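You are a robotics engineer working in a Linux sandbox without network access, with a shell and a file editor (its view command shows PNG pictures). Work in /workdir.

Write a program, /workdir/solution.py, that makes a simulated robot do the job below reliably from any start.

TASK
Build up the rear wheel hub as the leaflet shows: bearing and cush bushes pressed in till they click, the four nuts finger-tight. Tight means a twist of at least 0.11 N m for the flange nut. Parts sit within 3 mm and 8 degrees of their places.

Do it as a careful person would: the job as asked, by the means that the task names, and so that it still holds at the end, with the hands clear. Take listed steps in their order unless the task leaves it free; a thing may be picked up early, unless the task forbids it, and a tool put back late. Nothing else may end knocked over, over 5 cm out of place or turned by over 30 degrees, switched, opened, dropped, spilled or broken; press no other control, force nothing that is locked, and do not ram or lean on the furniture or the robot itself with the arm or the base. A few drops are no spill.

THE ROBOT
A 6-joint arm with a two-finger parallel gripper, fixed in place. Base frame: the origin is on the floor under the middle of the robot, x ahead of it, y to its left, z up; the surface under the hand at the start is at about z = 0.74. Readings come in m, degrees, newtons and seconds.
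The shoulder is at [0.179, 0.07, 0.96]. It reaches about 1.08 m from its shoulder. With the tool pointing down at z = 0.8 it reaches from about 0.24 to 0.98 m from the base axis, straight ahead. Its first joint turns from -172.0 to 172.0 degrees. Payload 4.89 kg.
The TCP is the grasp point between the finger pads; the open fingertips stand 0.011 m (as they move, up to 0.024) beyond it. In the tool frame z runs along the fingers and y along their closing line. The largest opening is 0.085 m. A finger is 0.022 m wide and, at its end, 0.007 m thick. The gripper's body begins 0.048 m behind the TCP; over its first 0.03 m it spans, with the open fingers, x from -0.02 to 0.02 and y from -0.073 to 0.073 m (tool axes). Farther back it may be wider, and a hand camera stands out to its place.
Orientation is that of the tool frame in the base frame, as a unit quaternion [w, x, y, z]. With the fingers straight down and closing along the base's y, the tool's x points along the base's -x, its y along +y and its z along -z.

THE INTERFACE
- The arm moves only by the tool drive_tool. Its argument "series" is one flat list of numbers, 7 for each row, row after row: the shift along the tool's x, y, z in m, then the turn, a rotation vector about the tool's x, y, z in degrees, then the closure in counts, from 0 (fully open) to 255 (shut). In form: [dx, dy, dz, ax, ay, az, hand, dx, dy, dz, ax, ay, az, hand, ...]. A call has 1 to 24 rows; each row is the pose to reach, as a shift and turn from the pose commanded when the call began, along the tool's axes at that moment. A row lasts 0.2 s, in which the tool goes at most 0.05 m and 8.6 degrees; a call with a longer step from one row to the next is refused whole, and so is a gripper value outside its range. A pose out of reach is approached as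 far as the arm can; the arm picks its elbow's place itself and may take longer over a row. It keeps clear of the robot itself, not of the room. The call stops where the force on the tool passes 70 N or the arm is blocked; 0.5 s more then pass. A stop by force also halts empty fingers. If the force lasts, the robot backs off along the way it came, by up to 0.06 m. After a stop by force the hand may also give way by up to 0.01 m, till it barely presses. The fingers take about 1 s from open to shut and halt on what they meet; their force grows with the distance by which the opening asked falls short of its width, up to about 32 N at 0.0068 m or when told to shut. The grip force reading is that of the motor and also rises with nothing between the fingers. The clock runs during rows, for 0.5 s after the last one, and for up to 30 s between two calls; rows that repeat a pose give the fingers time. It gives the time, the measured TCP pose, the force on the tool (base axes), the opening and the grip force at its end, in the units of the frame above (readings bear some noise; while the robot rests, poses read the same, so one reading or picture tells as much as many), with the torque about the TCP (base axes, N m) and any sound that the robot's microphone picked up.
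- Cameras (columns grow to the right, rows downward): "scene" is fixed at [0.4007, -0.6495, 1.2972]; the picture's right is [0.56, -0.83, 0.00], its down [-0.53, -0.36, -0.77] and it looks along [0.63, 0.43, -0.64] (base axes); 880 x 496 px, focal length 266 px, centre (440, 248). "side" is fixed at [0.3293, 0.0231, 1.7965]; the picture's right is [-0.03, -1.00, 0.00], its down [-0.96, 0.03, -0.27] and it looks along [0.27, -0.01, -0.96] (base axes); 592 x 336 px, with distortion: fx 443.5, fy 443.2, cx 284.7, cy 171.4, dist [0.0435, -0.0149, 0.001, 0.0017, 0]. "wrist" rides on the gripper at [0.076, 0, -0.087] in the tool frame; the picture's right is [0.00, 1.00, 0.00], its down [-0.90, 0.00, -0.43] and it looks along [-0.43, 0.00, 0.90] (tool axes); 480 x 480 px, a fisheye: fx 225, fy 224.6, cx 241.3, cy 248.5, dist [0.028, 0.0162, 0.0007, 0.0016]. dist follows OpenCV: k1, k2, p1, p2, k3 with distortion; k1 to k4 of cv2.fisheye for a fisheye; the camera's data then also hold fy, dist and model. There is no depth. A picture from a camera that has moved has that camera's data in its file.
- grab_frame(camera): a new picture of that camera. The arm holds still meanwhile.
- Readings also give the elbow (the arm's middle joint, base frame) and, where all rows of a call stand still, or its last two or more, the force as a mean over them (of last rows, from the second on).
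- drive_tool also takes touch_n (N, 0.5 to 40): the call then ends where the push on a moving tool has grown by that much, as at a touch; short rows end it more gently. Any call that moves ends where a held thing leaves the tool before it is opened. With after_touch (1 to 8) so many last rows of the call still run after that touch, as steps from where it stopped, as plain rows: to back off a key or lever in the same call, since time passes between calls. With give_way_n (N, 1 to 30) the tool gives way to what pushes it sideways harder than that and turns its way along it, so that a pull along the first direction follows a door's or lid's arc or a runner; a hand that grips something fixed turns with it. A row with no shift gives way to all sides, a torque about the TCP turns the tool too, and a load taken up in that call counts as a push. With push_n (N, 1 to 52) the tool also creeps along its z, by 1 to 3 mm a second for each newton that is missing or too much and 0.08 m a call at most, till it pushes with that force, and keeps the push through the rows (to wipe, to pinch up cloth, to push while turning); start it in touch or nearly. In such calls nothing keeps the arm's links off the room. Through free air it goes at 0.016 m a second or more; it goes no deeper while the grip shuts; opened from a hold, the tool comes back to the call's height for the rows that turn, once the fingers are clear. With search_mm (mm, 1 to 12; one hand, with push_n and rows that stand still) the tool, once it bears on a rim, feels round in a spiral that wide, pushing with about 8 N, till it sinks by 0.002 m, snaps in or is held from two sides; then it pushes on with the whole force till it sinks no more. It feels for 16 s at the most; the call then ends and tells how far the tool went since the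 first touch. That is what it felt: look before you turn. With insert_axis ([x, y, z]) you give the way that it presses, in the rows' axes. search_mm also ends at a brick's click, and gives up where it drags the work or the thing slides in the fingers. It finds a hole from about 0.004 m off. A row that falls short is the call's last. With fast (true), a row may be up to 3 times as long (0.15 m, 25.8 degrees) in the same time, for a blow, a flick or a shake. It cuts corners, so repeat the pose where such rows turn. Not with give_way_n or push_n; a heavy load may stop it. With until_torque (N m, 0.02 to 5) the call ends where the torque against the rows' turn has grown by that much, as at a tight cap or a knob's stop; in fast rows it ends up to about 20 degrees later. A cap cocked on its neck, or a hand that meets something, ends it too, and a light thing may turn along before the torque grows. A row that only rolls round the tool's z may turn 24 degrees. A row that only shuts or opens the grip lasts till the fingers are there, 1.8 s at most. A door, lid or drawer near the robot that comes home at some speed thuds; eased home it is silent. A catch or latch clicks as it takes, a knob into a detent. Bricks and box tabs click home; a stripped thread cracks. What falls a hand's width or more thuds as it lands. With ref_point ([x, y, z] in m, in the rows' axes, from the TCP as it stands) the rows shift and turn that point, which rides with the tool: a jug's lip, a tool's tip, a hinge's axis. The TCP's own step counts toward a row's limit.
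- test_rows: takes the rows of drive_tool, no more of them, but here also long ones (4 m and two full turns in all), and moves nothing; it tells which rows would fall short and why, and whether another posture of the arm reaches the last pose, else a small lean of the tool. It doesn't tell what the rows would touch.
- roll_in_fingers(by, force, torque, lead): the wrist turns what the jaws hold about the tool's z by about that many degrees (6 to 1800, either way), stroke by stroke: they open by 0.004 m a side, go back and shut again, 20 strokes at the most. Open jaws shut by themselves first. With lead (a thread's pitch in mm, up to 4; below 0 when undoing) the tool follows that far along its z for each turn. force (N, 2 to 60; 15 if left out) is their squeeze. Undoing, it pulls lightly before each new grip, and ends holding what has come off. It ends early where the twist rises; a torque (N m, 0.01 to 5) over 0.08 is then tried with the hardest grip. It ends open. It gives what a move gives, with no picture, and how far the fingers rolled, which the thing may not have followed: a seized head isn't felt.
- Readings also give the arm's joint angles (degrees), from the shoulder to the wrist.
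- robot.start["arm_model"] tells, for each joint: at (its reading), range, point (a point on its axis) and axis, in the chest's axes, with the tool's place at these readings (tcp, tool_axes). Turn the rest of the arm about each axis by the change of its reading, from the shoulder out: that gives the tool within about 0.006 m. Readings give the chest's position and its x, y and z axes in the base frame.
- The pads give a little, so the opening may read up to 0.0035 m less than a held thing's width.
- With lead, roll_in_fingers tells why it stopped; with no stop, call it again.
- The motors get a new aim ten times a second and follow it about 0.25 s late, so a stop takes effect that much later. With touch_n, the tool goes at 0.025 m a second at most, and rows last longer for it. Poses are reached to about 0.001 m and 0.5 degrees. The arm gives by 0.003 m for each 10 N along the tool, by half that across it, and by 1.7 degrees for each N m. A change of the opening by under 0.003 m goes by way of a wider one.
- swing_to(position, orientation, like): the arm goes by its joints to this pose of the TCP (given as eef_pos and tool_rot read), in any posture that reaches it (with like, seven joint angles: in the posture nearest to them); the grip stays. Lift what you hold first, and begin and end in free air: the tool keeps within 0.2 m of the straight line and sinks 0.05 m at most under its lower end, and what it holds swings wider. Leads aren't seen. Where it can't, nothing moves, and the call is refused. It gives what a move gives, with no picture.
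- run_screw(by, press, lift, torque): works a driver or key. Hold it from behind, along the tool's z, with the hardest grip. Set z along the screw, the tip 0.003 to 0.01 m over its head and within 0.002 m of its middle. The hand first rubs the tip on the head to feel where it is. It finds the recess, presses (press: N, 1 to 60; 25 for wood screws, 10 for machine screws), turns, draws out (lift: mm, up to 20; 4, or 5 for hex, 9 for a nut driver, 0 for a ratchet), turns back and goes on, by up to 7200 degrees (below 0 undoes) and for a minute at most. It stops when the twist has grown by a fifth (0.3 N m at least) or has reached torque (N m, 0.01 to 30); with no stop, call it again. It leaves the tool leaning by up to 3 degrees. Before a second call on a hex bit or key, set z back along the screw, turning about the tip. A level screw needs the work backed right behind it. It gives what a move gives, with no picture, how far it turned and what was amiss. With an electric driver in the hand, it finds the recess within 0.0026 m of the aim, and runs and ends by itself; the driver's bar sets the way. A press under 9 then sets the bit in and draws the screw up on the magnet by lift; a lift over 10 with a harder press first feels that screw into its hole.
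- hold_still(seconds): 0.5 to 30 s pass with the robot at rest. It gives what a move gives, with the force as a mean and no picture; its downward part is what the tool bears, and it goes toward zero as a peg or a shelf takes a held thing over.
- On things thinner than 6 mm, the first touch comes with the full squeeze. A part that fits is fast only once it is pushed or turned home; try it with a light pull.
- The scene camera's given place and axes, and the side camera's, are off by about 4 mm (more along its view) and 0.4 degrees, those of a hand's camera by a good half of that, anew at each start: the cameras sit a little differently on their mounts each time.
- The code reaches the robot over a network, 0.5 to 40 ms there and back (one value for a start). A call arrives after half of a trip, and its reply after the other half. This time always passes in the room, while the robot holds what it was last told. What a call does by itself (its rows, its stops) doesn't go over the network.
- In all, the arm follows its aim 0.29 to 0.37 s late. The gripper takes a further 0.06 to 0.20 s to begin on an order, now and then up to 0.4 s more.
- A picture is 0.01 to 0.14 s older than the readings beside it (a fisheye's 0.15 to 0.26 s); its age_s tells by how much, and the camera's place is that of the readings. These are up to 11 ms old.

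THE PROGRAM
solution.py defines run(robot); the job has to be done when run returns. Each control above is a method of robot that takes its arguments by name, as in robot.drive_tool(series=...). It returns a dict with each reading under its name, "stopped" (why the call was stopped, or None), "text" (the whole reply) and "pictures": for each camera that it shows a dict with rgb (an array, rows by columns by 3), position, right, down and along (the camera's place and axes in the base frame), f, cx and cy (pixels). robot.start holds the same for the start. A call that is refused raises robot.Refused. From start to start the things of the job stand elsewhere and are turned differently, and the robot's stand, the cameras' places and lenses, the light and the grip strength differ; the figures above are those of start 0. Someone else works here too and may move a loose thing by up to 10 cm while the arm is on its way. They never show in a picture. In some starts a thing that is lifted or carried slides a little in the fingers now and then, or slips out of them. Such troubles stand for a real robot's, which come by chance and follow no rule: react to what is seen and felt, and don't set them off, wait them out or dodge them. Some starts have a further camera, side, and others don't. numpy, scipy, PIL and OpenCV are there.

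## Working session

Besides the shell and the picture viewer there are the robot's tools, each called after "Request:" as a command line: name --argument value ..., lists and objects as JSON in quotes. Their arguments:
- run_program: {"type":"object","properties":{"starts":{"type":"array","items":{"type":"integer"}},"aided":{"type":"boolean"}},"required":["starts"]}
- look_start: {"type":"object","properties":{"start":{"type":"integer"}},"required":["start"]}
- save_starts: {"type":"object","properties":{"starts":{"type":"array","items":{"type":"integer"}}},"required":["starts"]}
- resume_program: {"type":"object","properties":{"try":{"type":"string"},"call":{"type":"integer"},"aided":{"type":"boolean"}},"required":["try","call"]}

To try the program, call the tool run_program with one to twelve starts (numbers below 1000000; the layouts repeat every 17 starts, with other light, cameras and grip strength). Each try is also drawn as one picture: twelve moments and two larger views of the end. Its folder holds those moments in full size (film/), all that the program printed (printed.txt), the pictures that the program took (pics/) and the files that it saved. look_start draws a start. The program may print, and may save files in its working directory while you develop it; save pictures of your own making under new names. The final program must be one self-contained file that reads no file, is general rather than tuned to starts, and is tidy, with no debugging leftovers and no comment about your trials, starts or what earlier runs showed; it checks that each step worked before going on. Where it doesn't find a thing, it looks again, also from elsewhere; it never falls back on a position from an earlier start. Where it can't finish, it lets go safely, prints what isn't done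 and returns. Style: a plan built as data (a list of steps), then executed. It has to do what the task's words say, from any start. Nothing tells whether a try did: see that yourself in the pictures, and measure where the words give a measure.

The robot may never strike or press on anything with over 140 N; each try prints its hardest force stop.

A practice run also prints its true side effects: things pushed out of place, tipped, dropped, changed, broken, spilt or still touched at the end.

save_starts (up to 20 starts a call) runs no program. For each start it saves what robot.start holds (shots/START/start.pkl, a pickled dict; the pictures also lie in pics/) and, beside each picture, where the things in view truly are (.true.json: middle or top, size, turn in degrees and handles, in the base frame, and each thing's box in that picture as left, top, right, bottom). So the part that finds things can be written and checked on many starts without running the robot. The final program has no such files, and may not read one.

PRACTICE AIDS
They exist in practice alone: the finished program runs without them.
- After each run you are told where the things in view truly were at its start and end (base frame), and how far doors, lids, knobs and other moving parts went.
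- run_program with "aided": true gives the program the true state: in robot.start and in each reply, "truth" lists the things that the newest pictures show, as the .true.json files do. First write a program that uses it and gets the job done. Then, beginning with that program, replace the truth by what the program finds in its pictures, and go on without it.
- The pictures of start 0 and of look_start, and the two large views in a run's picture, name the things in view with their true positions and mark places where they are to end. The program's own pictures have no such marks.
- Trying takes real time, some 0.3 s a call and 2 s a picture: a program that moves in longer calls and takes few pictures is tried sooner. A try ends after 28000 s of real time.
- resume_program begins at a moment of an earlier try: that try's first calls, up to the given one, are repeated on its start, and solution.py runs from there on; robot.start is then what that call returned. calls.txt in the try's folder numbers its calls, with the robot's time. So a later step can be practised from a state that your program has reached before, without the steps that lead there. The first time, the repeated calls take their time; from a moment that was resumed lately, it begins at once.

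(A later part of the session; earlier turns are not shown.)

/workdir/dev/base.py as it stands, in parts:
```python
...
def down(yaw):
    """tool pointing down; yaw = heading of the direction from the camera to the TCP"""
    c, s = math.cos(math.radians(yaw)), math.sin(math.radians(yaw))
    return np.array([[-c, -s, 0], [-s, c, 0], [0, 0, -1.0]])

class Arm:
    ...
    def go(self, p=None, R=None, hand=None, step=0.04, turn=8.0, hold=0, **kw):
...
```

```bash
cd /workdir; ls -R runs/003_start0; cat runs/003_start0/calls.txt; head -c 1800 runs/003_start0/printed.txt; python3 - <<'E'
import cv2,glob,numpy as np
fs=sorted(glob.glob('runs/003_start0/pics/*wrist.png'))
print(fs)
ims=[cv2.resize(cv2.imread(f)[0:400],None,fx=2,fy=2,interpolation=cv2.INTER_CUBIC) for f in fs]
cv2.imwrite('v/a.png',np.vstack([np.hstack(ims[-6:-4]),np.hstack([ims[-4],ims[-2]])]))
E
```

```text
runs/003_start0:
calls.txt
film
film.png
pics
printed.txt
solution.py

runs/003_start0/film:
00_0s.png
01_0s.png
02_6s.png
03_6s.png
04_6s.png
05_6s.png
06_11s.png
07_11s.png
08_11s.png
09_11s.png
10_12s.png
11_12s.png

runs/003_start0/pics:
000_scene.json
000_scene.png
000_side.json
000_side.png
000_wrist.json
000_wrist.png
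003_wrist.json
003_wrist.png
006_wrist.json
006_wrist.png
008_wrist.json
008_wrist.png
010_wrist.json
010_wrist.png
012_wrist.json
012_wrist.png
015_wrist.json
015_wrist.png
017_wrist.json
017_wrist.png
1 2.8 s drive_tool
2 4.5 s drive_tool
3 4.5 s grab_frame
4 5.8 s drive_tool
5 5.8 s grab_frame
6 7.1 s drive_tool
7 7.1 s grab_frame
8 8.4 s drive_tool
9 8.5 s grab_frame
10 9.6 s drive_tool
11 9.6 s grab_frame
12 10.9 s drive_tool
13 10.9 s grab_frame
14 12.2 s drive_tool
15 12.2 s grab_frame
dict_keys(['stopped', 'text', 'clock', 'eef_pos', 'tool_rot', 'contact_force', 'torque', 'opening', 'grasp_force', 'joint angles', 'elbow', 'chest position', 'chest axes', 'truth', 'pictures', 'arm_model'])
clock: 2.8
eef_pos: [0.6208, 0.0431, 1.0205]
tool_rot: [-0.001, 0.0, 1.0, -0.001]
contact_force: [0.7, 0.2, 0.5]
torque: [0.0, 0.0, 0.01]
opening: 0.085
grasp_force: 0.1
joint angles: [-9.3, 9.8, 0.0, 97.5, 107.2, 90.1, -9.3]
elbow: [0.1312, -0.0053, 1.381]
joints allow a turn about the tool's z of: [180.0, -160.0]
chest position: [-0.0001, -0.0, 0.9601]
chest axes: [[1.0, 0.0001, 0.0], [-0.0001, 1.0, 0.0], [0.0, 0.0, 1.0]]
dict_keys(['stopped', 'text', 'clock', 'eef_pos', 'tool_rot', 'contact_force', 'torque', 'opening', 'grasp_force', 'joint angles', 'elbow', "joints allow a turn about the tool's z of", 'chest position', 'chest axes', 'truth', 'pictures']) dict_keys([])
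[{'name': 'distance tube', 'centre': [0.573, 0.119, 0.762], 'size': [0.018, 0.018, 0.045], 'yaw': 179.0, 'tilt': 0, 'foot_top_z': [0.74, 0.785]}, {'name': 'sprocket carrier', 'centre': [0.508, -0.167, 0.761], 'size': [0.108, 0.108, 0.042], 'yaw': 142.0, 'tilt': 0, 'foot_top_z': [0.74, 0.782]}, {'name': 'bright drive sprocket', 'centre': [0.653, 0.28, 0.757], 'size': [0.146, 0.146, 0.006], 'yaw': -101.0, 'tilt': 0, 'foot_top_z': [0.754, 0.76]}, {'name': 'axle collar', 'centre': [0.8, 0.02, 0.75], 'size': [0.02, 0.02, 0.02], 'yaw': -29.0, 'tilt': 0, 'foot_top_z': [0.74, 0.76]}, {'name': 'wheel bearing', 'centre': [0.532, -0.003, 0.746], 'size': [0.037, 0.037, 0.012], 'yaw': 23.0, 'tilt': 0, 'foot_top_z': [0.74, 0.752]}, {'name': 'cush bush', 'centre': [0.632, -0.287, 0.752], 'size': [0.022, 0.022, 0.024], 'yaw': 141.0, 'tilt': 0, 'foot_top_z': [0.74, 0.764]}, {'name': 'cush bush', 'centre': [0.639, -0['runs/003_start0/pics/000_wrist.png', 'runs/003_start0/pics/003_wrist.png', 'runs/003_start0/pics/006_wrist.png', 'runs/003_start0/pics/008_wrist.png', 'runs/003_start0/pics/010_wrist.png', 'runs/003_start0/pics/012_wrist.png', 'runs/003_start0/pics/015_wrist.png', 'runs/003_start0/pics/017_wrist.png']
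```

View /workdir/v/a.png

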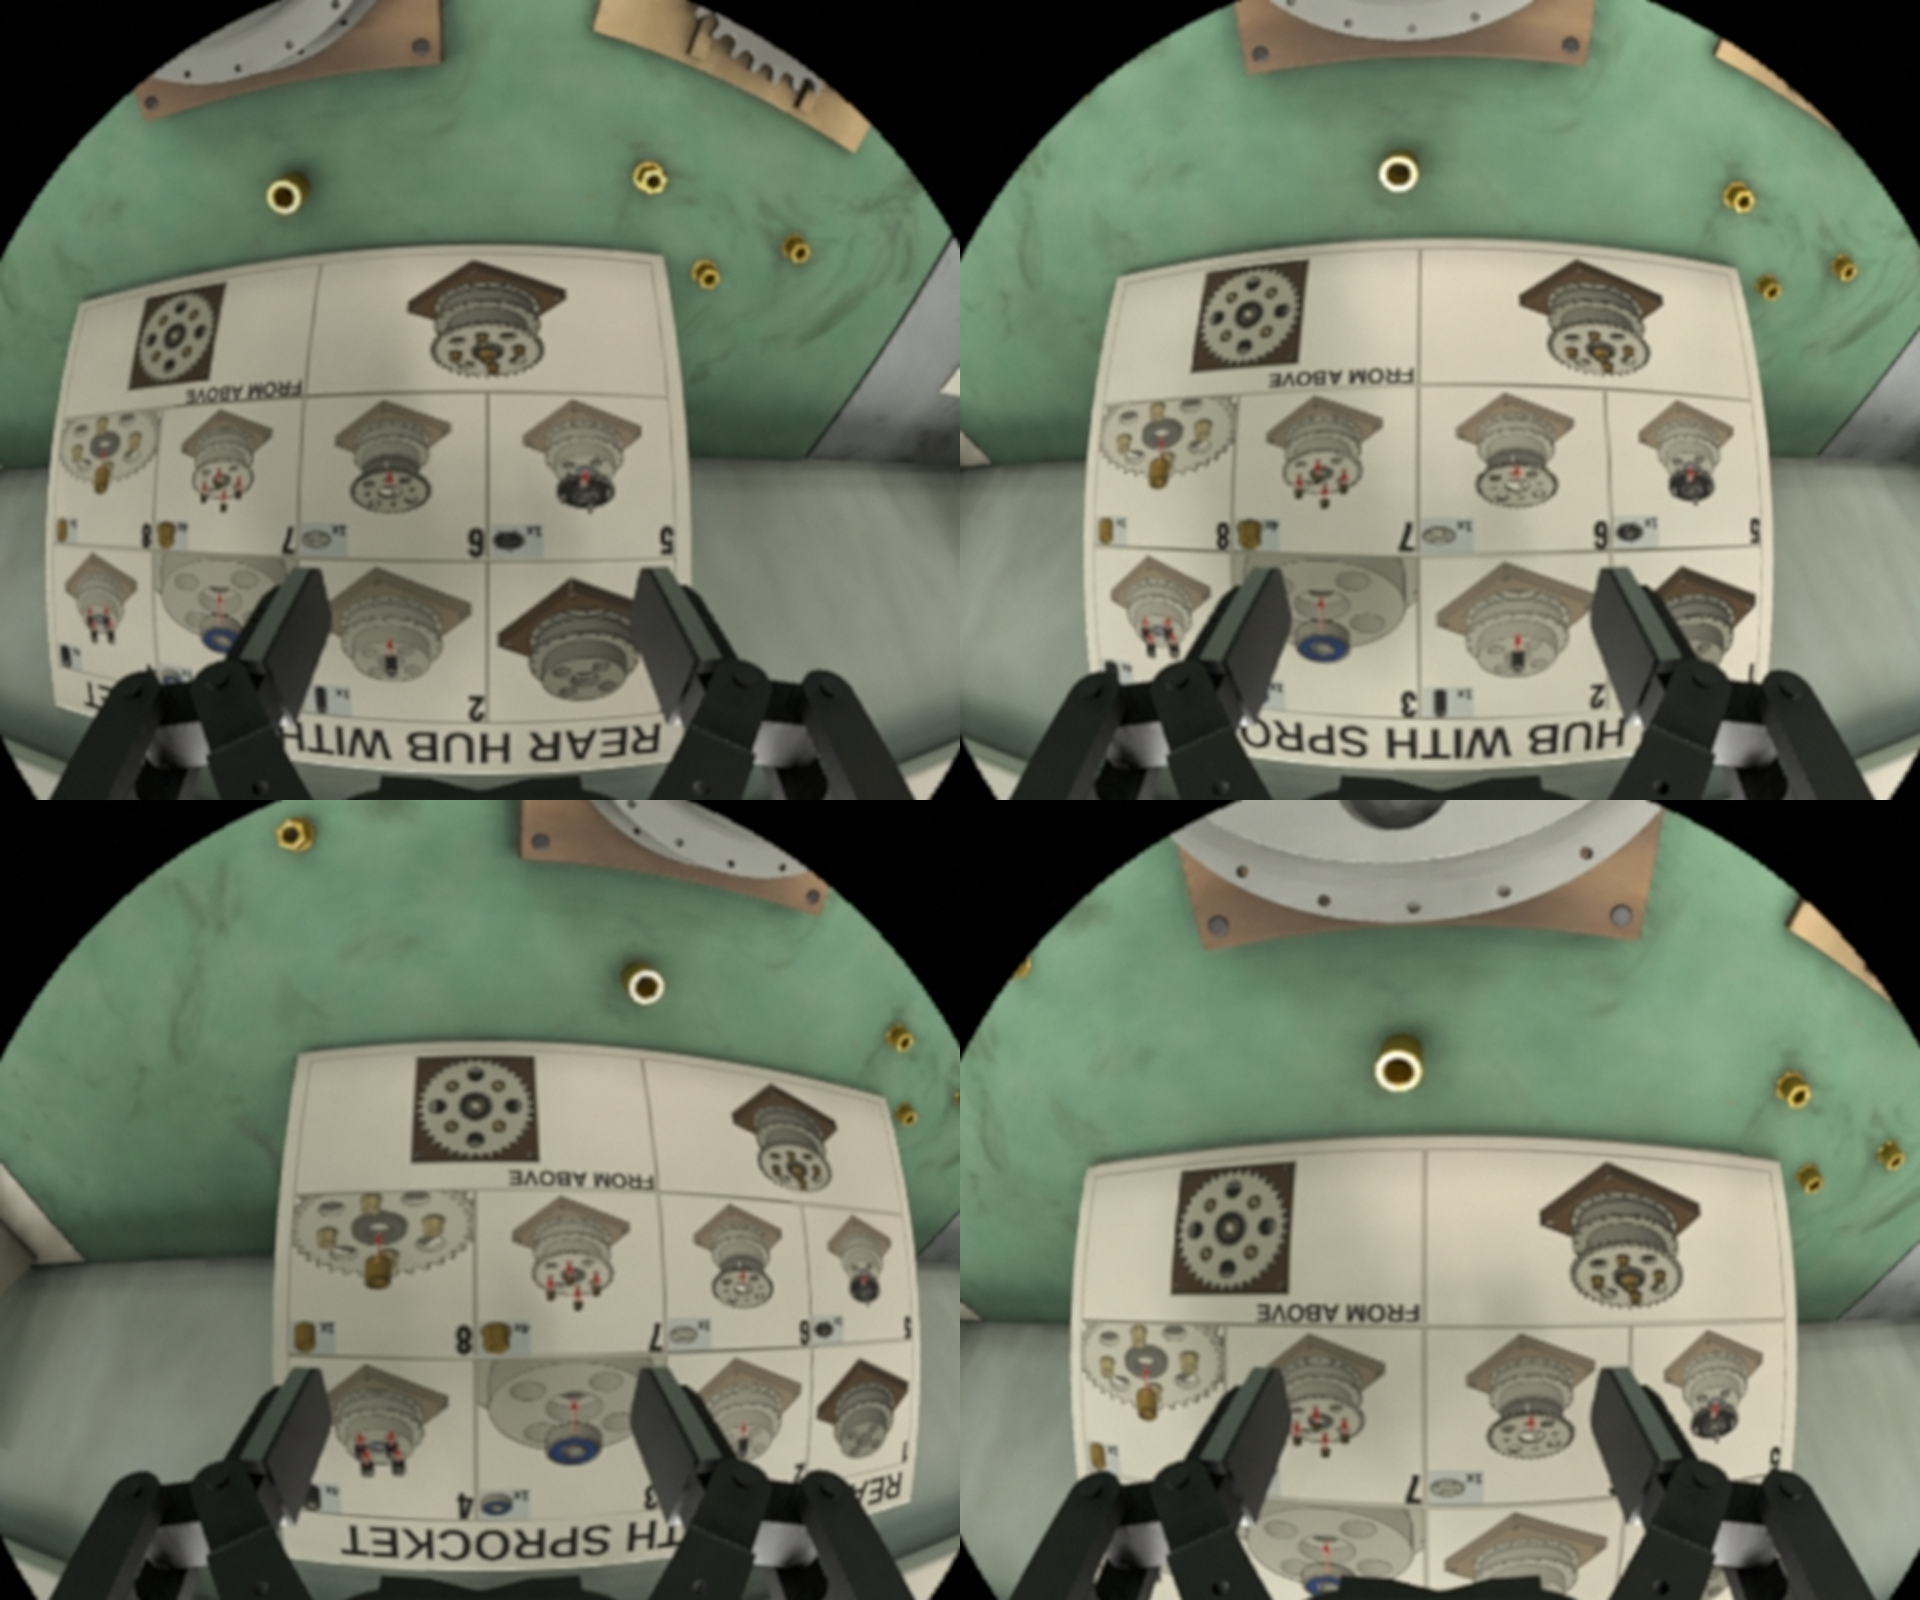

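```bash
cd /workdir; cat dev/base.py > solution.py; cat >> solution.py <<'E'

def aim(a, target, dist, yaw, tilt, hand=0):
    """camera looks at target from dist; tilt = tool tilt forward"""
    R = Rot.from_euler('z', yaw, degrees=True).as_matrix() @ Rot.from_euler('y', -tilt, degrees=True).as_matrix() @ down(0)
    along = R @ np.array([-0.43, 0, 0.903])
    cam = np.array(target) - along * dist
    p = cam - R @ np.array([0.076, 0, -0.087])
    return p, R

def run(robot):
    a = Arm(robot)
    a.go([0.62, 0.04, 1.02], down(0))
    def shot(name, p, R, via=None):
        if via is not None:
            a.go([a.p[0], a.p[1], via]); a.go([p[0], p[1], via], R)
        r = a.go(p, R)
        print(name, np.round(p,3), r['eef_pos'], r['stopped'])
        robot.grab_frame(camera='wrist')
    # leaflet
    for y in (0.13, -0.07):
        for (x, z) in ((0.945, 0.93), (0.905, 0.86)):
            shot('leaf', *aim(a, [x, y, z], 0.165, 0, 38))
    a.go([0.7,0.03,1.0], down(0))
    hub = [0.68, 0.025, 0.82]
    shot('hub top', *aim(a, hub, 0.20, 0, -25))
    shot('hub', *aim(a, hub, 0.16, 0, 0))
    shot('hub side', *aim(a, [0.66,0.025,0.79], 0.22, 0, 40))
    spr = [0.653, 0.28, 0.76]
    shot('spr top', *aim(a, spr, 0.20, 0, -25), via=0.95)
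    shot('spr', *aim(a, spr, 0.16, 0, 0))
    shot('spr side', *aim(a, [0.60,0.28,0.76], 0.20, 0, 45))
    car = [0.508, -0.167, 0.765]
    shot('car top', *aim(a, car, 0.20, 0, -25), via=0.95)
    shot('car', *aim(a, car, 0.16, 0, 0))
    shot('car side', *aim(a, car, 0.20, 0, 50))
    shot('bearing', *aim(a, [0.532, -0.003, 0.752], 0.15, 0, 0), via=0.95)
    shot('bush', *aim(a, [0.632, -0.287, 0.764], 0.15, 0, 0), via=0.95)
    shot('nut', *aim(a, [0.719, -0.157, 0.752], 0.14, 0, 0))
    shot('nut side', *aim(a, [0.719, -0.157, 0.752], 0.16, -20, 30))
    shot('tube', *aim(a, [0.573, 0.119, 0.785], 0.17, 0, 0), via=0.95)
E
```

```text
(no output)
```

Request:
run_program --starts '[0]'

```text
start 0: the program ran to its end; ended at 56 s after 48 calls; force stops 0; side effects: none; picture: runs/004_start0/film.png
truly, at the start (base frame, m): distance tube middle [0.573, 0.119, 0.762], turned 179.0 degrees; sprocket carrier middle [0.508, -0.167, 0.761], turned 142.0 degrees; bright drive sprocket middle [0.653, 0.28, 0.757], turned -101.0 degrees; axle collar middle [0.8, 0.02, 0.75], turned -29.0 degrees; wheel bearing middle [0.532, -0.003, 0.746], turned 23.0 degrees; cush bush middle [0.632, -0.287, 0.752], turned 141.0 degrees; cush bush middle [0.639, -0.094, 0.752], turned -60.0 degrees; cush bush middle [0.538, -0.29, 0.752], turned 73.0 degrees; cush bush middle [0.687, -0.324, 0.752], turned 177.0 degrees; flange nut middle [0.796, 0.222, 0.746], turned 138.0 degrees; flange nut middle [0.824, 0.332, 0.746], turned 76.0 degrees; flange nut middle [0.854, 0.273, 0.746], turned -118.0 degrees; flange nut middle [0.719, -0.157, 0.746], turned -147.0 degrees; red-ringed bright gear middle [0.56, -0.495, 0.748], turned -90.0 degrees; blue-ringed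 bright gear middle [0.65, -0.415, 0.748], turned -90.0 degrees
truly, at the end (base frame, m): distance tube middle [0.573, 0.119, 0.762], turned 179.0 degrees; sprocket carrier middle [0.508, -0.167, 0.761], turned 142.0 degrees; bright drive sprocket middle [0.653, 0.28, 0.757], turned -101.0 degrees; axle collar middle [0.8, 0.02, 0.75], turned -29.0 degrees; wheel bearing middle [0.532, -0.003, 0.746], turned 23.0 degrees; cush bush middle [0.632, -0.287, 0.752], turned 141.0 degrees; cush bush middle [0.639, -0.094, 0.752], turned -60.0 degrees; cush bush middle [0.538, -0.29, 0.752], turned 73.0 degrees; cush bush middle [0.687, -0.324, 0.752], turned 177.0 degrees; flange nut middle [0.796, 0.222, 0.746], turned 138.0 degrees; flange nut middle [0.824, 0.332, 0.746], turned 76.0 degrees; flange nut middle [0.854, 0.273, 0.746], turned -118.0 degrees; flange nut middle [0.766, -0.123, 0.746], turned 157.0 degrees; sprocket board middle [0.653, 0.28, 0.747], turned -101.0 degrees; hub leaflet middle [0.941, 0.03, 0.873], turned -90.0 degrees
leaf [0.911 0.13  0.982] [0.9103, 0.1295, 0.982] None
leaf [0.871 0.13  0.912] [0.871, 0.1298, 0.9117] None
leaf [ 0.911 -0.07   0.982] [0.9095, -0.0692, 0.981] None
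leaf [ 0.871 -0.07   0.912] [0.8705, -0.0703, 0.9108] None
hub top [0.71  0.025 0.909] [0.7097, 0.0261, 0.9086] None
hub [0.687 0.025 0.877] [0.6868, 0.0244, 0.8768] None
hub side [0.574 0.025 0.864] [0.5747, 0.0256, 0.8644] None
spr top [0.683 0.28  0.849] [0.684, 0.2796, 0.8509] None
spr [0.66  0.28  0.817] [0.6606, 0.28, 0.8174] None
spr side [0.527 0.28  0.819] [0.5257, 0.2798, 0.8189] None
car top [ 0.538 -0.167  0.854] [0.5387, -0.1654, 0.8542] None
car [ 0.515 -0.167  0.822] [0.5143, -0.1669, 0.8228] None
car side [ 0.43  -0.167  0.818] [0.4452, -0.1672, 0.8185] None
bearing [ 0.544 -0.003  0.8  ] [0.5529, -0.0012, 0.783] None
bush [ 0.644 -0.287  0.812] [0.6548, -0.2865, 0.7822] None
nut [ 0.735 -0.157  0.791] [0.7414, -0.1594, 0.7518] None
nut side [ 0.698 -0.149  0.805] [0.7079, -0.1499, 0.7652] None
tube [0.576 0.119 0.852] [0.5936, 0.1193, 0.8306] None
```

```bash
cd /workdir; cat > dev/sheet.py <<'E'
import cv2,glob,numpy as np,sys
def sheet(fs,out,crop=(0,400,0,480),sc=2,cols=2,rot=False):
    ims=[]
    for f in fs:
        im=cv2.imread(f)[crop[0]:crop[1],crop[2]:crop[3]]
        if rot: im=im[::-1,::-1]
        im=cv2.resize(im,None,fx=sc,fy=sc,interpolation=cv2.INTER_CUBIC)
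        cv2.putText(im,f.split('/')[-1][:-4],(5,20),0,0.6,(0,0,255),2)
        ims.append(im)
    while len(ims)%cols: ims.append(np.zeros_like(ims[0]))
    cv2.imwrite(out,np.vstack([np.hstack(ims[i:i+cols]) for i in range(0,len(ims),cols)]))
E
python3 - <<'E'
import sys; sys.path.insert(0,'dev')
from sheet import *
fs=sorted(glob.glob('runs/004_start0/pics/*wrist.png'))[1:]
sheet(fs[:4],'v/a.png',(100,360,60,420),2.2,2,True)
sheet(fs[4:13],'v/b.png',(100,380,90,390),2,3)
E
```

```text
(no output)
```

View /workdir/v/a.png

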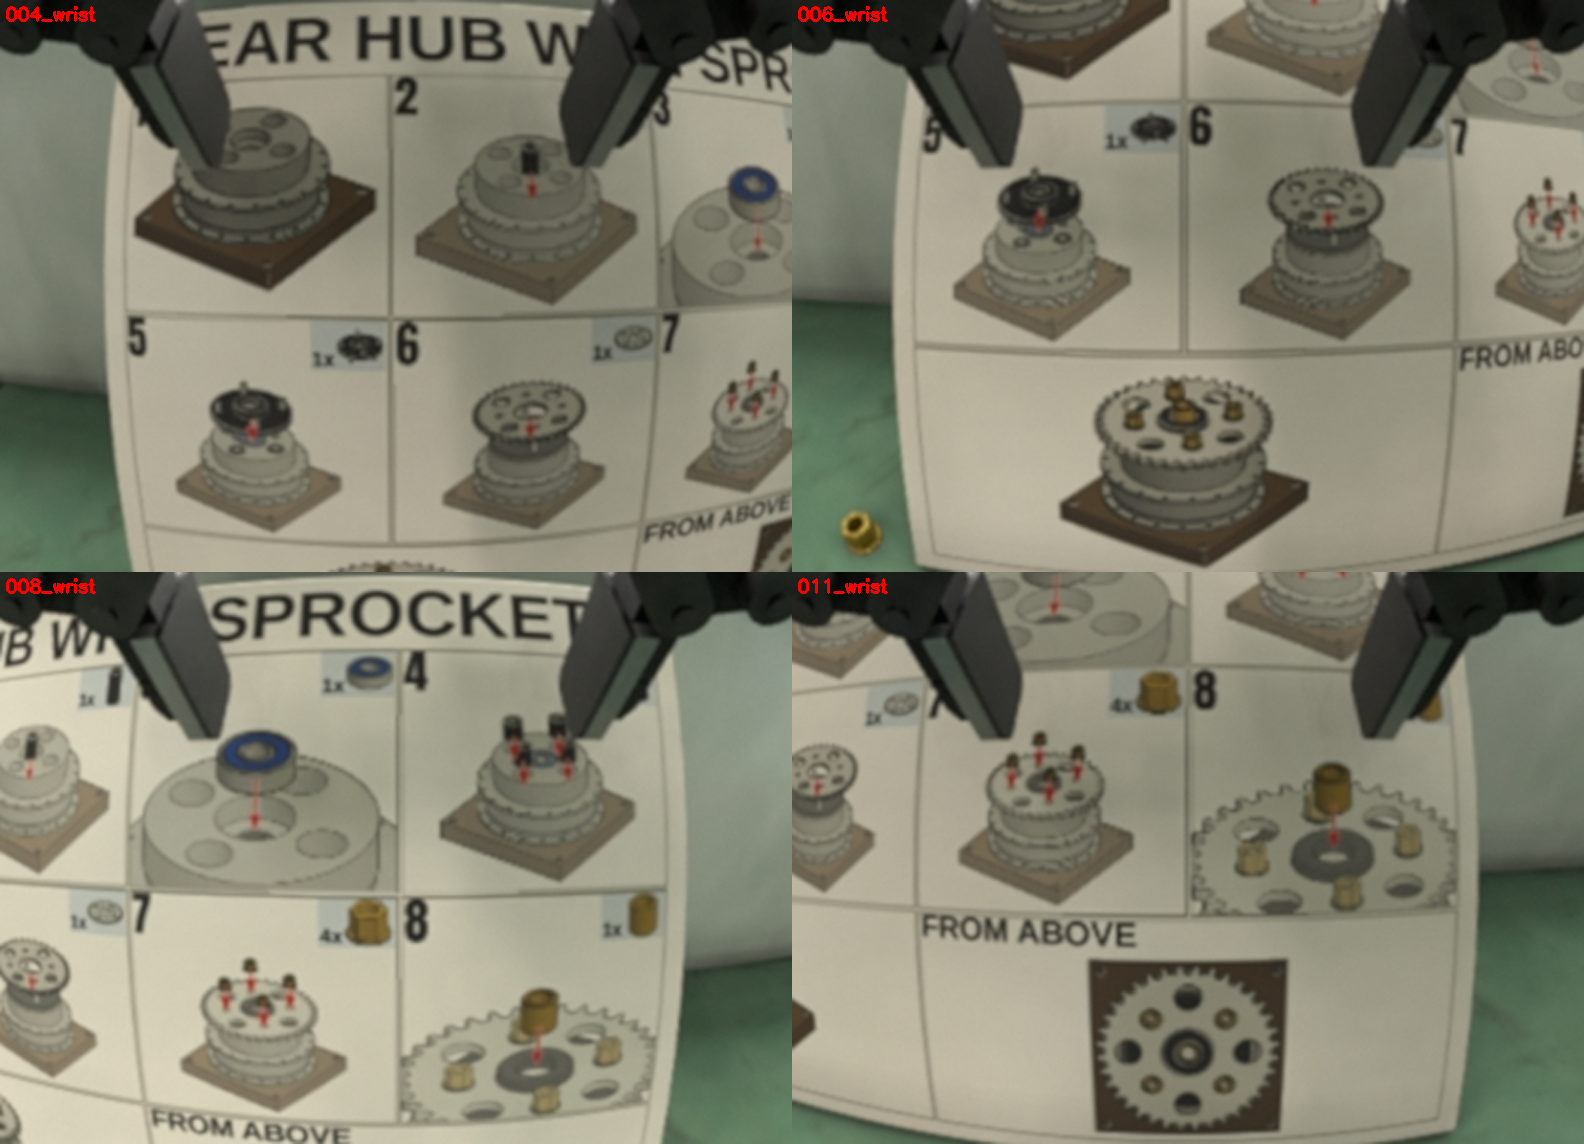

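View /workdir/v/b.png

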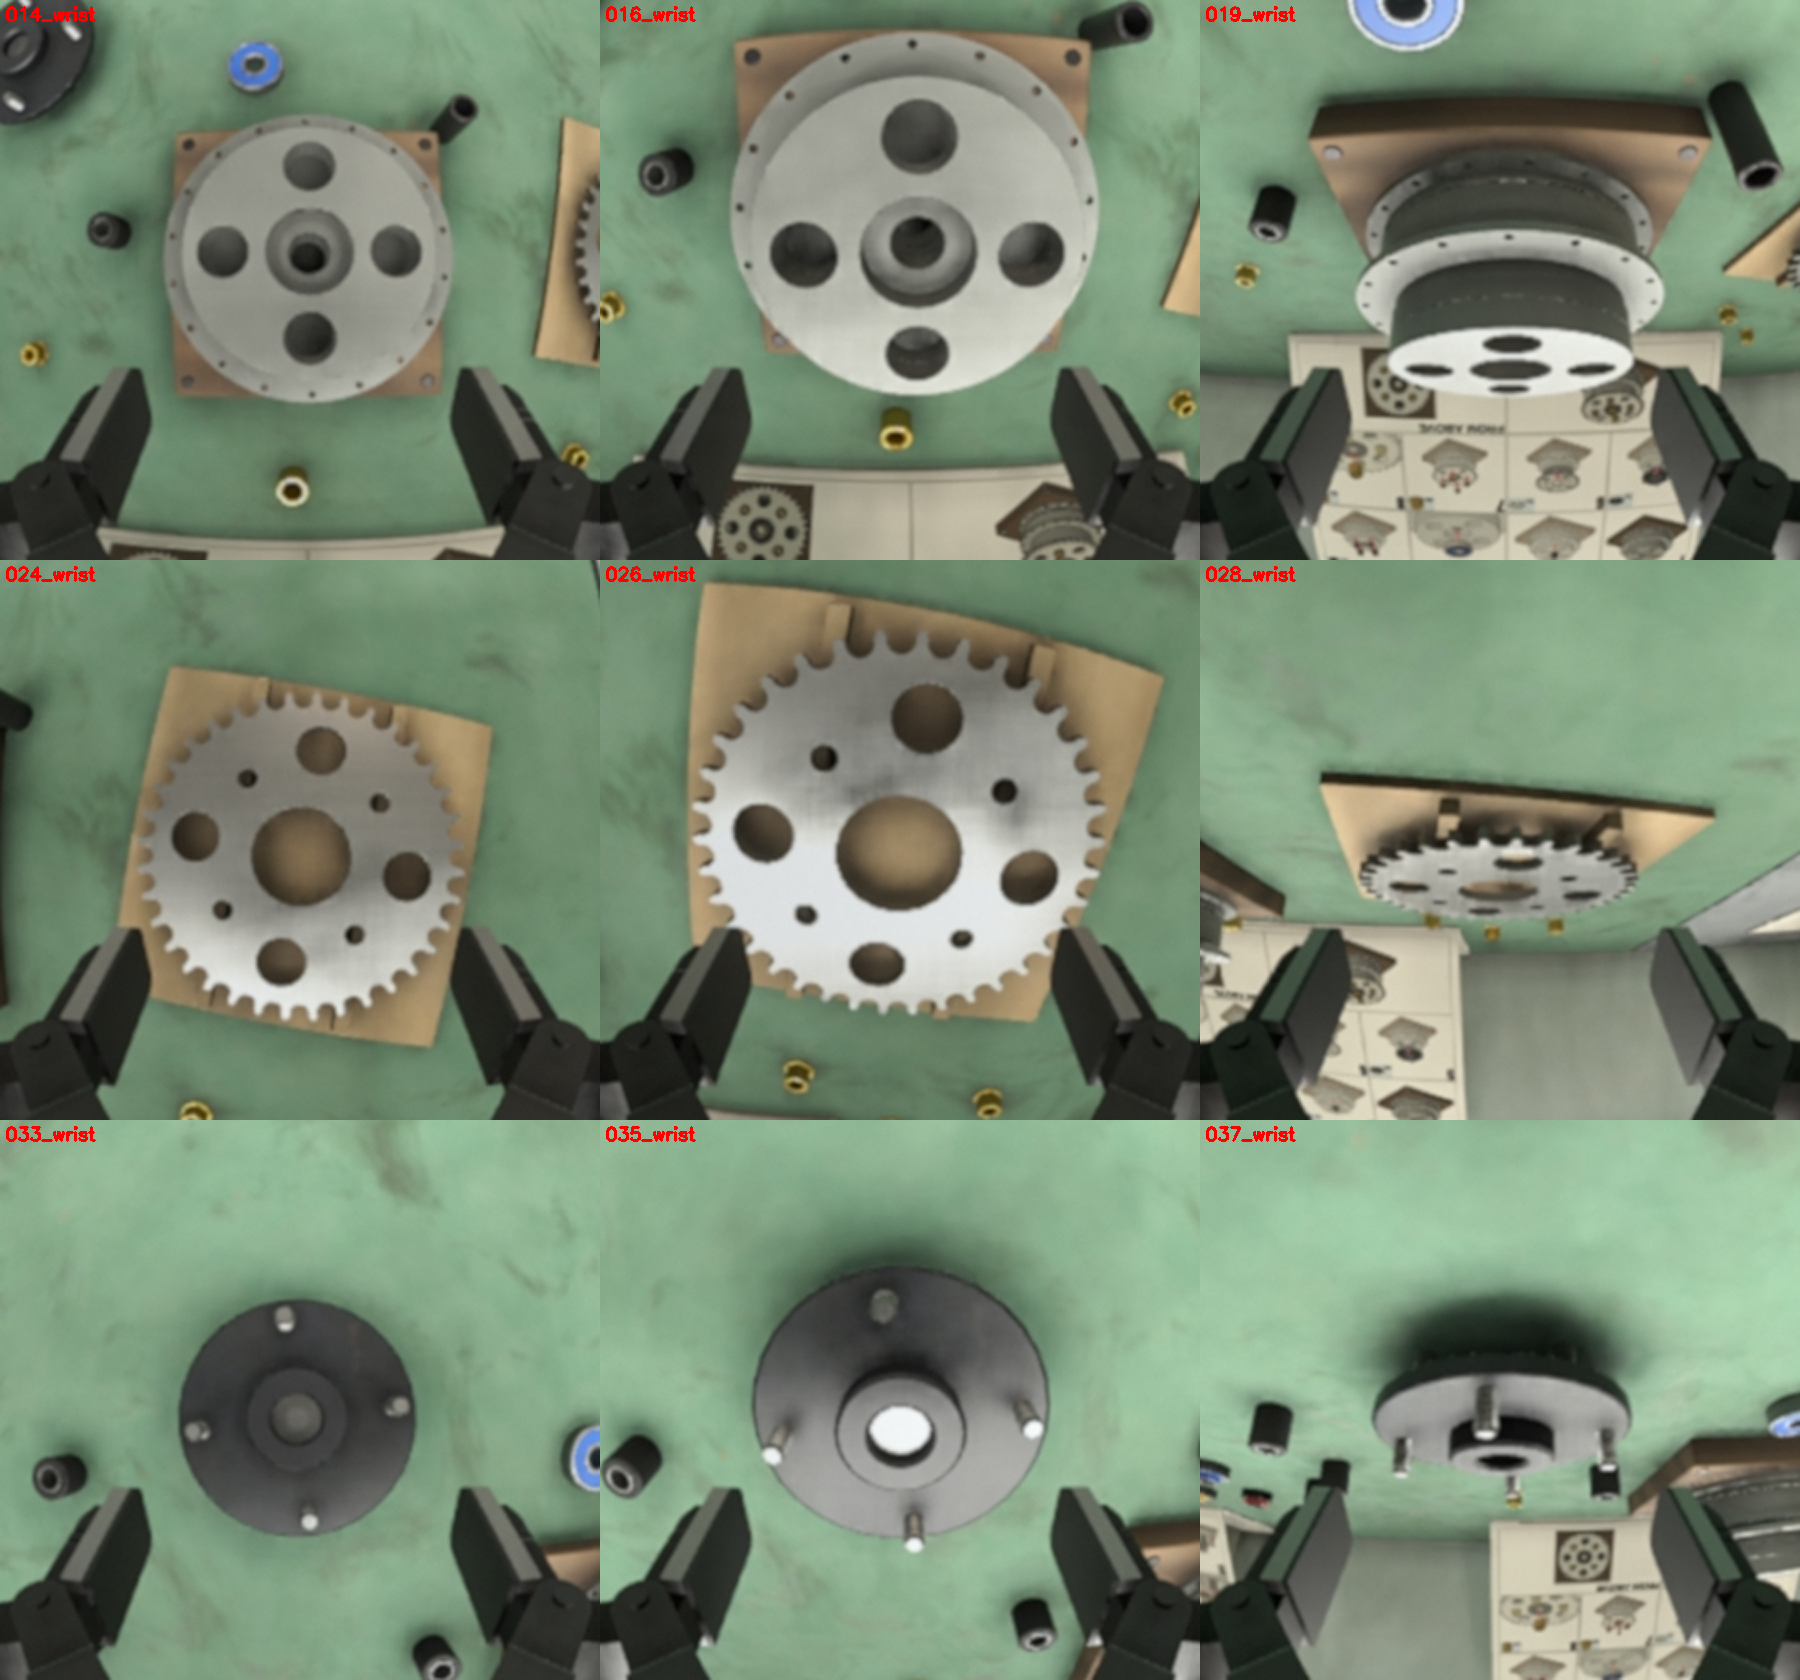

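```bash
cd /workdir; python3 - <<'E'
import sys; sys.path.insert(0,'dev')
from sheet import *
fs=sorted(glob.glob('runs/004_start0/pics/*wrist.png'))[1:]
sheet(fs[12:],'v/b.png',(160,340,140,340),3,3)
E
```

```text
(no output)
```

View /workdir/v/b.png

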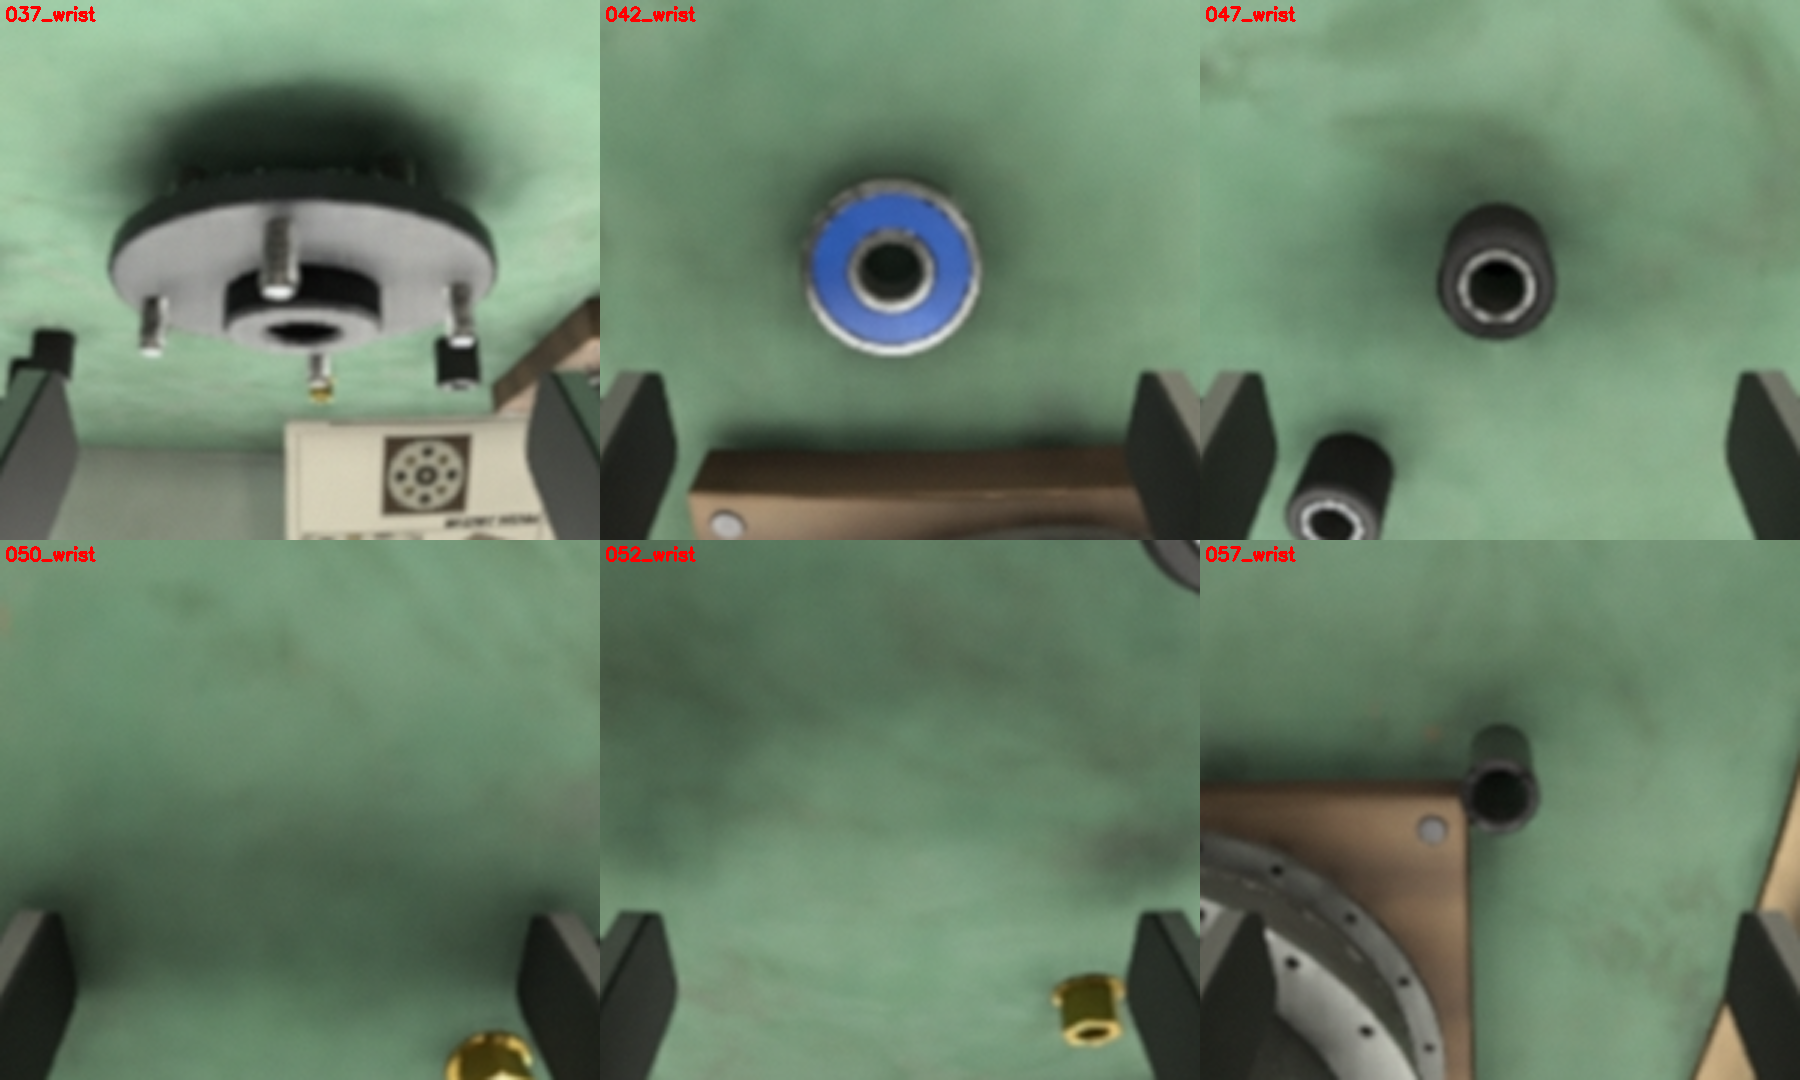

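View /workdir/runs/004_start0/film.png

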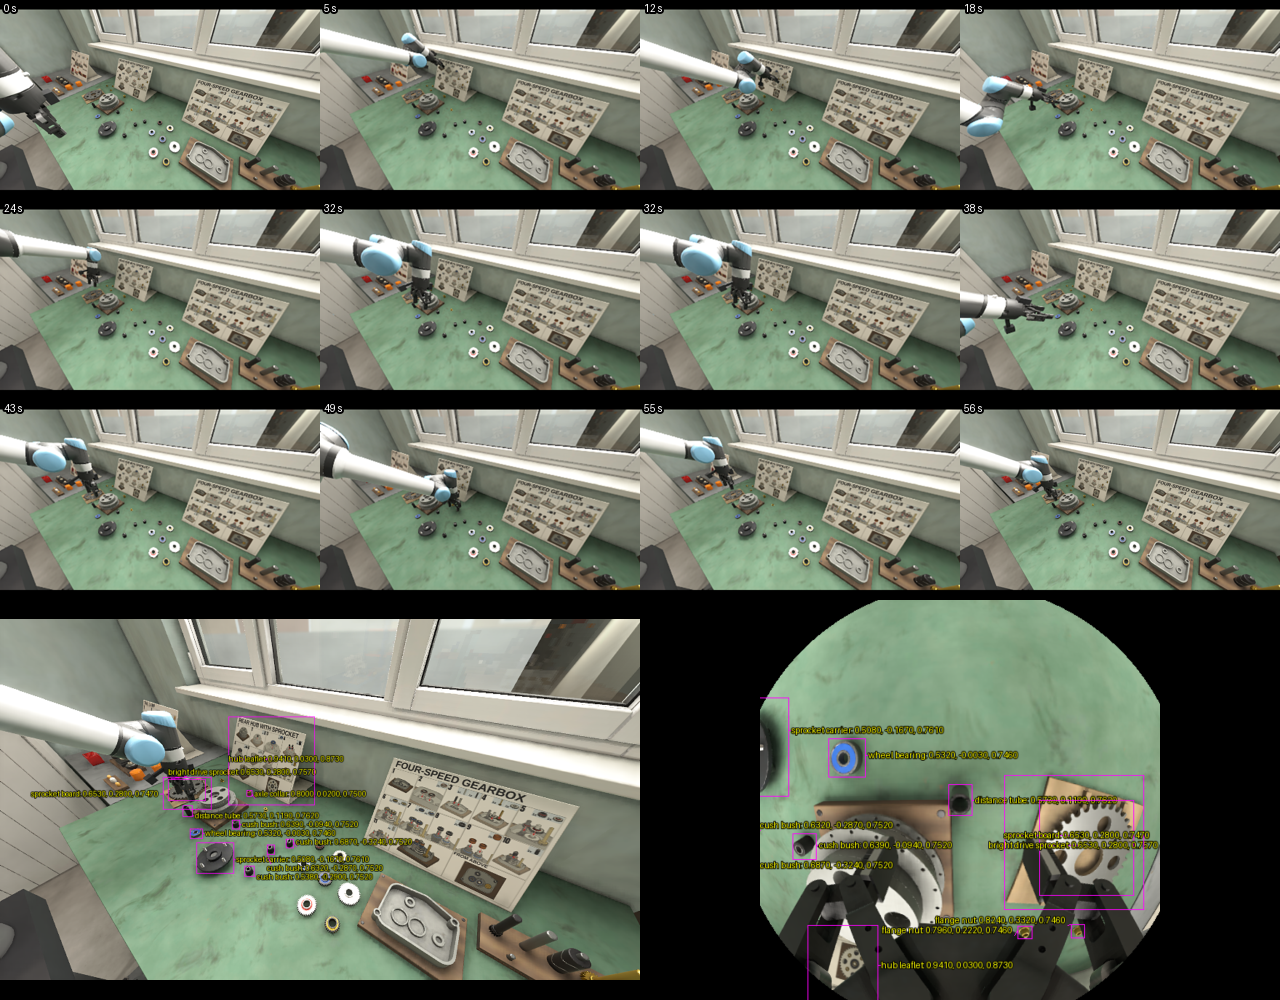

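```bash
cd /workdir; cat > dev/base.py <<'E'
import math
import numpy as np
import cv2
from scipy.spatial.transform import Rotation as Rot
np.set_printoptions(precision=4, suppress=True, linewidth=160)

def quat_to_mat(q):
    return Rot.from_quat([q[1], q[2], q[3], q[0]]).as_matrix()

def down(yaw, tilt=0):
    """tool pointing down; yaw = heading of the direction from the camera to the TCP"""
    return Rot.from_euler('ZY', [yaw, 180 - tilt], degrees=True).as_matrix()

class Arm:
    def __init__(self, robot, hand=0):
        self.robot = robot
        self.last = robot.start
        self.hand = hand
    @property
    def p(self): return np.array(self.last['eef_pos'], float)
    @property
    def R(self): return quat_to_mat(self.last['tool_rot'])
    def drive(self, rows, **kw):
        self.last = self.robot.drive_tool(series=[float(x) for r in rows for x in r], **kw)
        return self.last
    def go(self, p=None, R=None, hand=None, step=0.04, turn=8.0, hold=0, **kw):
        p = self.p if p is None else np.array(p, float)
        R = self.R if R is None else R
        if hand is not None: self.hand = hand
        for _ in range(8):
            d = self.R.T @ (p - self.p)
            rv = np.degrees(Rot.from_matrix(self.R.T @ R).as_rotvec())
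            n = max(1, math.ceil(np.linalg.norm(d) / step), math.ceil(np.linalg.norm(rv) / turn))
            m = min(n, 24 - hold)
            rows = [list(d * i / n) + list(rv * i / n) + [self.hand] for i in range(1, m + 1)]
            self.drive(rows + rows[-1:] * hold, **kw)
            if self.last['stopped']:
                print('STOP', self.last['stopped'])
                break
            if m == n:
                break
        return self.last
    def fine(self, p, R, tol=0.0002, verbose=False):
        for i in range(5):
            self.go(p, R, hold=1)
            e = np.array(p) - self.p
            a = np.degrees(Rot.from_matrix(self.R.T @ R).as_rotvec())
            if verbose: print('  fine', i, e*1000, a)
            if np.linalg.norm(e) < tol and np.linalg.norm(a) < 0.2: break
    def grip(self, hand):
        self.hand = hand
        return self.drive([[0,0,0,0,0,0,hand]])
    def look(self, cam='wrist'):
        return self.robot.grab_frame(camera=cam)['pictures'][cam]
    def say(self, tag):
        r = self.last
        print(tag, 't', r['clock'], 'p', r['eef_pos'], 'F', r['contact_force'], 'T', r['torque'], 'open', r['opening'], r['grasp_force'], 'stop', r['stopped'],
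              {k: v for k, v in r.items() if k not in ('stopped','text','clock','eef_pos','tool_rot','contact_force','torque','opening','grasp_force','joint angles','elbow',"joints allow a turn about the tool's z of",'chest position','chest axes','truth','pictures','arm_model')})
E
cat dev/base.py > solution.py; cat >> solution.py <<'E'

def aim(target, dist, yaw, tilt):
    R = down(yaw, tilt)
    along = R @ np.array([-0.43, 0, 0.903])
    cam = np.array(target) - along * dist
    p = cam - R @ np.array([0.076, 0, -0.087])
    return p, R

def run(robot):
    a = Arm(robot)
    a.go([0.62, 0.04, 1.0], down(0))
    def shot(name, p, R, via=None):
        if via is not None:
            a.go([a.p[0], a.p[1], via]); a.go([p[0], p[1], via], R)
        a.fine(p, R, verbose=True)
        a.say(name)
        a.look()
    for name, c, d in (('hub', [0.681, 0.03, 0.83], 0.16), ('spr', [0.653, 0.28, 0.76], 0.17), ('car', [0.508, -0.167, 0.775], 0.15)):
        first = True
        for yaw, tilt, dd in ((0,0,0), (60,0,0), (120,0,0), (30,-25,0.02), (-60,0,0), (-120,0,0), (-45,15,0.02), (0,0,0.1)):
            shot(name, *aim(c, d + dd, yaw, tilt), via=0.95 if first else None)
            first = False
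    a.go([0.45,-0.05,0.9], down(0))
    for h in (60,120,180,220,255,220,180,120,0):
        a.grip(h); a.say('hand %d'%h)
        if h in (120,255): a.look()
    a.go([0.45,-0.05,0.78])
    for h in (0,100,150,200,255):
        a.grip(h)
        a.go([0.45,-0.05,0.74], down(0), step=0.002, touch_n=3); a.say('touch %d'%h)
        a.last = robot.hold_still(seconds=0.5); a.say('still')
        a.go([0.45,-0.05,0.775])
E
```

```text
(no output)
```

Request:
run_program --starts '[0]'

```text
start 0: the program ran to its end; ended at 223 s after 185 calls; force stops 0; side effects: none; picture: runs/005_start0/film.png
truly, at the start (base frame, m): distance tube middle [0.573, 0.119, 0.762], turned 179.0 degrees; sprocket carrier middle [0.508, -0.167, 0.761], turned 142.0 degrees; bright drive sprocket middle [0.653, 0.28, 0.757], turned -101.0 degrees; axle collar middle [0.8, 0.02, 0.75], turned -29.0 degrees; wheel bearing middle [0.532, -0.003, 0.746], turned 23.0 degrees; cush bush middle [0.632, -0.287, 0.752], turned 141.0 degrees; cush bush middle [0.639, -0.094, 0.752], turned -60.0 degrees; cush bush middle [0.538, -0.29, 0.752], turned 73.0 degrees; cush bush middle [0.687, -0.324, 0.752], turned 177.0 degrees; flange nut middle [0.796, 0.222, 0.746], turned 138.0 degrees; flange nut middle [0.824, 0.332, 0.746], turned 76.0 degrees; flange nut middle [0.854, 0.273, 0.746], turned -118.0 degrees; flange nut middle [0.719, -0.157, 0.746], turned -147.0 degrees; red-ringed bright gear middle [0.56, -0.495, 0.748], turned -90.0 degrees; blue-ringed bright gear middle [0.65, -0.415, 0.748], turned -90.0 degrees
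truly, at the end (base frame, m): distance tube middle [0.573, 0.119, 0.762], turned 179.0 degrees; sprocket carrier middle [0.508, -0.167, 0.761], turned 142.0 degrees; bright drive sprocket middle [0.653, 0.28, 0.757], turned -101.0 degrees; axle collar middle [0.8, 0.02, 0.75], turned -29.0 degrees; wheel bearing middle [0.532, -0.003, 0.746], turned 23.0 degrees; cush bush middle [0.632, -0.287, 0.752], turned 141.0 degrees; cush bush middle [0.639, -0.094, 0.752], turned -60.0 degrees; cush bush middle [0.538, -0.29, 0.752], turned 73.0 degrees; cush bush middle [0.687, -0.324, 0.752], turned 177.0 degrees; flange nut middle [0.796, 0.222, 0.746], turned 138.0 degrees; flange nut middle [0.824, 0.332, 0.746], turned 76.0 degrees; flange nut middle [0.854, 0.273, 0.746], turned -118.0 degrees; flange nut middle [0.719, -0.157, 0.746], turned -147.0 degrees; sprocket board middle [0.653, 0.28, 0.747], turned -101.0 degrees; blue-ringed bright gear middle [0.65, -0.415, 0.748], turned -90.0 degrees
ed; the commanded pose now lies on the row's line, as far along as the tool got {'stopped in row 10': "the force on the tool changed by as much as was asked; the commanded pose now lies on the row's line, as far along as the tool got"}
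still t 206.5 p [0.45, -0.0501, 0.7608] F [-0.1, 0.2, 0.0] T [0.01, -0.01, 0.02] open 0.052 0.1 stop None {'mean force': [0.19, -0.07, 0.3]}
STOP stopped in row 9: the force on the tool changed by as much as was asked; the commanded pose now lies on the row's line, as far along as the tool got
touch 150 t 211.1 p [0.4494, -0.0506, 0.7632] F [-0.2, -0.3, 0.2] T [0.04, 0.01, 0.0] open 0.0348 0.0 stop stopped in row 9: the force on the tool changed by as much as was asked; the commanded pose now lies on the row's line, as far along as the tool got {'stopped in row 9': "the force on the tool changed by as much as was asked; the commanded pose now lies on the row's line, as far along as the tool got"}
still t 212.1 p [0.4494, -0.0506, 0.7632] F [0.5, -0.7, 0.3] T [-0.01, -0.02, 0.0] open 0.0348 0.1 stop None {'mean force': [0.24, -0.04, 0.35]}
STOP stopped in row 8: the force on the tool changed by as much as was asked; the commanded pose now lies on the row's line, as far along as the tool got
touch 200 t 216.2 p [0.4503, -0.0499, 0.7642] F [-1.1, 0.0, 0.3] T [0.0, 0.01, -0.02] open 0.0179 0.0 stop stopped in row 8: the force on the tool changed by as much as was asked; the commanded pose now lies on the row's line, as far along as the tool got {'stopped in row 8': "the force on the tool changed by as much as was asked; the commanded pose now lies on the row's line, as far along as the tool got"}
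still t 217.2 p [0.4503, -0.0499, 0.7642] F [0.4, 0.2, 0.0] T [-0.01, -0.02, 0.0] open 0.0179 0.0 stop None {'mean force': [-0.02, 0.07, 0.3]}
STOP stopped in row 8: the force on the tool changed by as much as was asked; the commanded pose now lies on the row's line, as far along as the tool got
touch 255 t 221.5 p [0.4503, -0.05, 0.764] F [-0.1, 0.6, 0.3] T [0.02, 0.0, 0.02] open 0.0001 25.8 stop stopped in row 8: the force on the tool changed by as much as was asked; the commanded pose now lies on the row's line, as far along as the tool got {'stopped in row 8': "the force on the tool changed by as much as was asked; the commanded pose now lies on the row's line, as far along as the tool got"}
still t 222.5 p [0.4503, -0.0499, 0.764] F [-0.9, 0.1, 0.5] T [0.02, 0.02, 0.0] open 0.0001 25.6 stop None {'mean force': [-0.1, -0.06, 0.27]}
```

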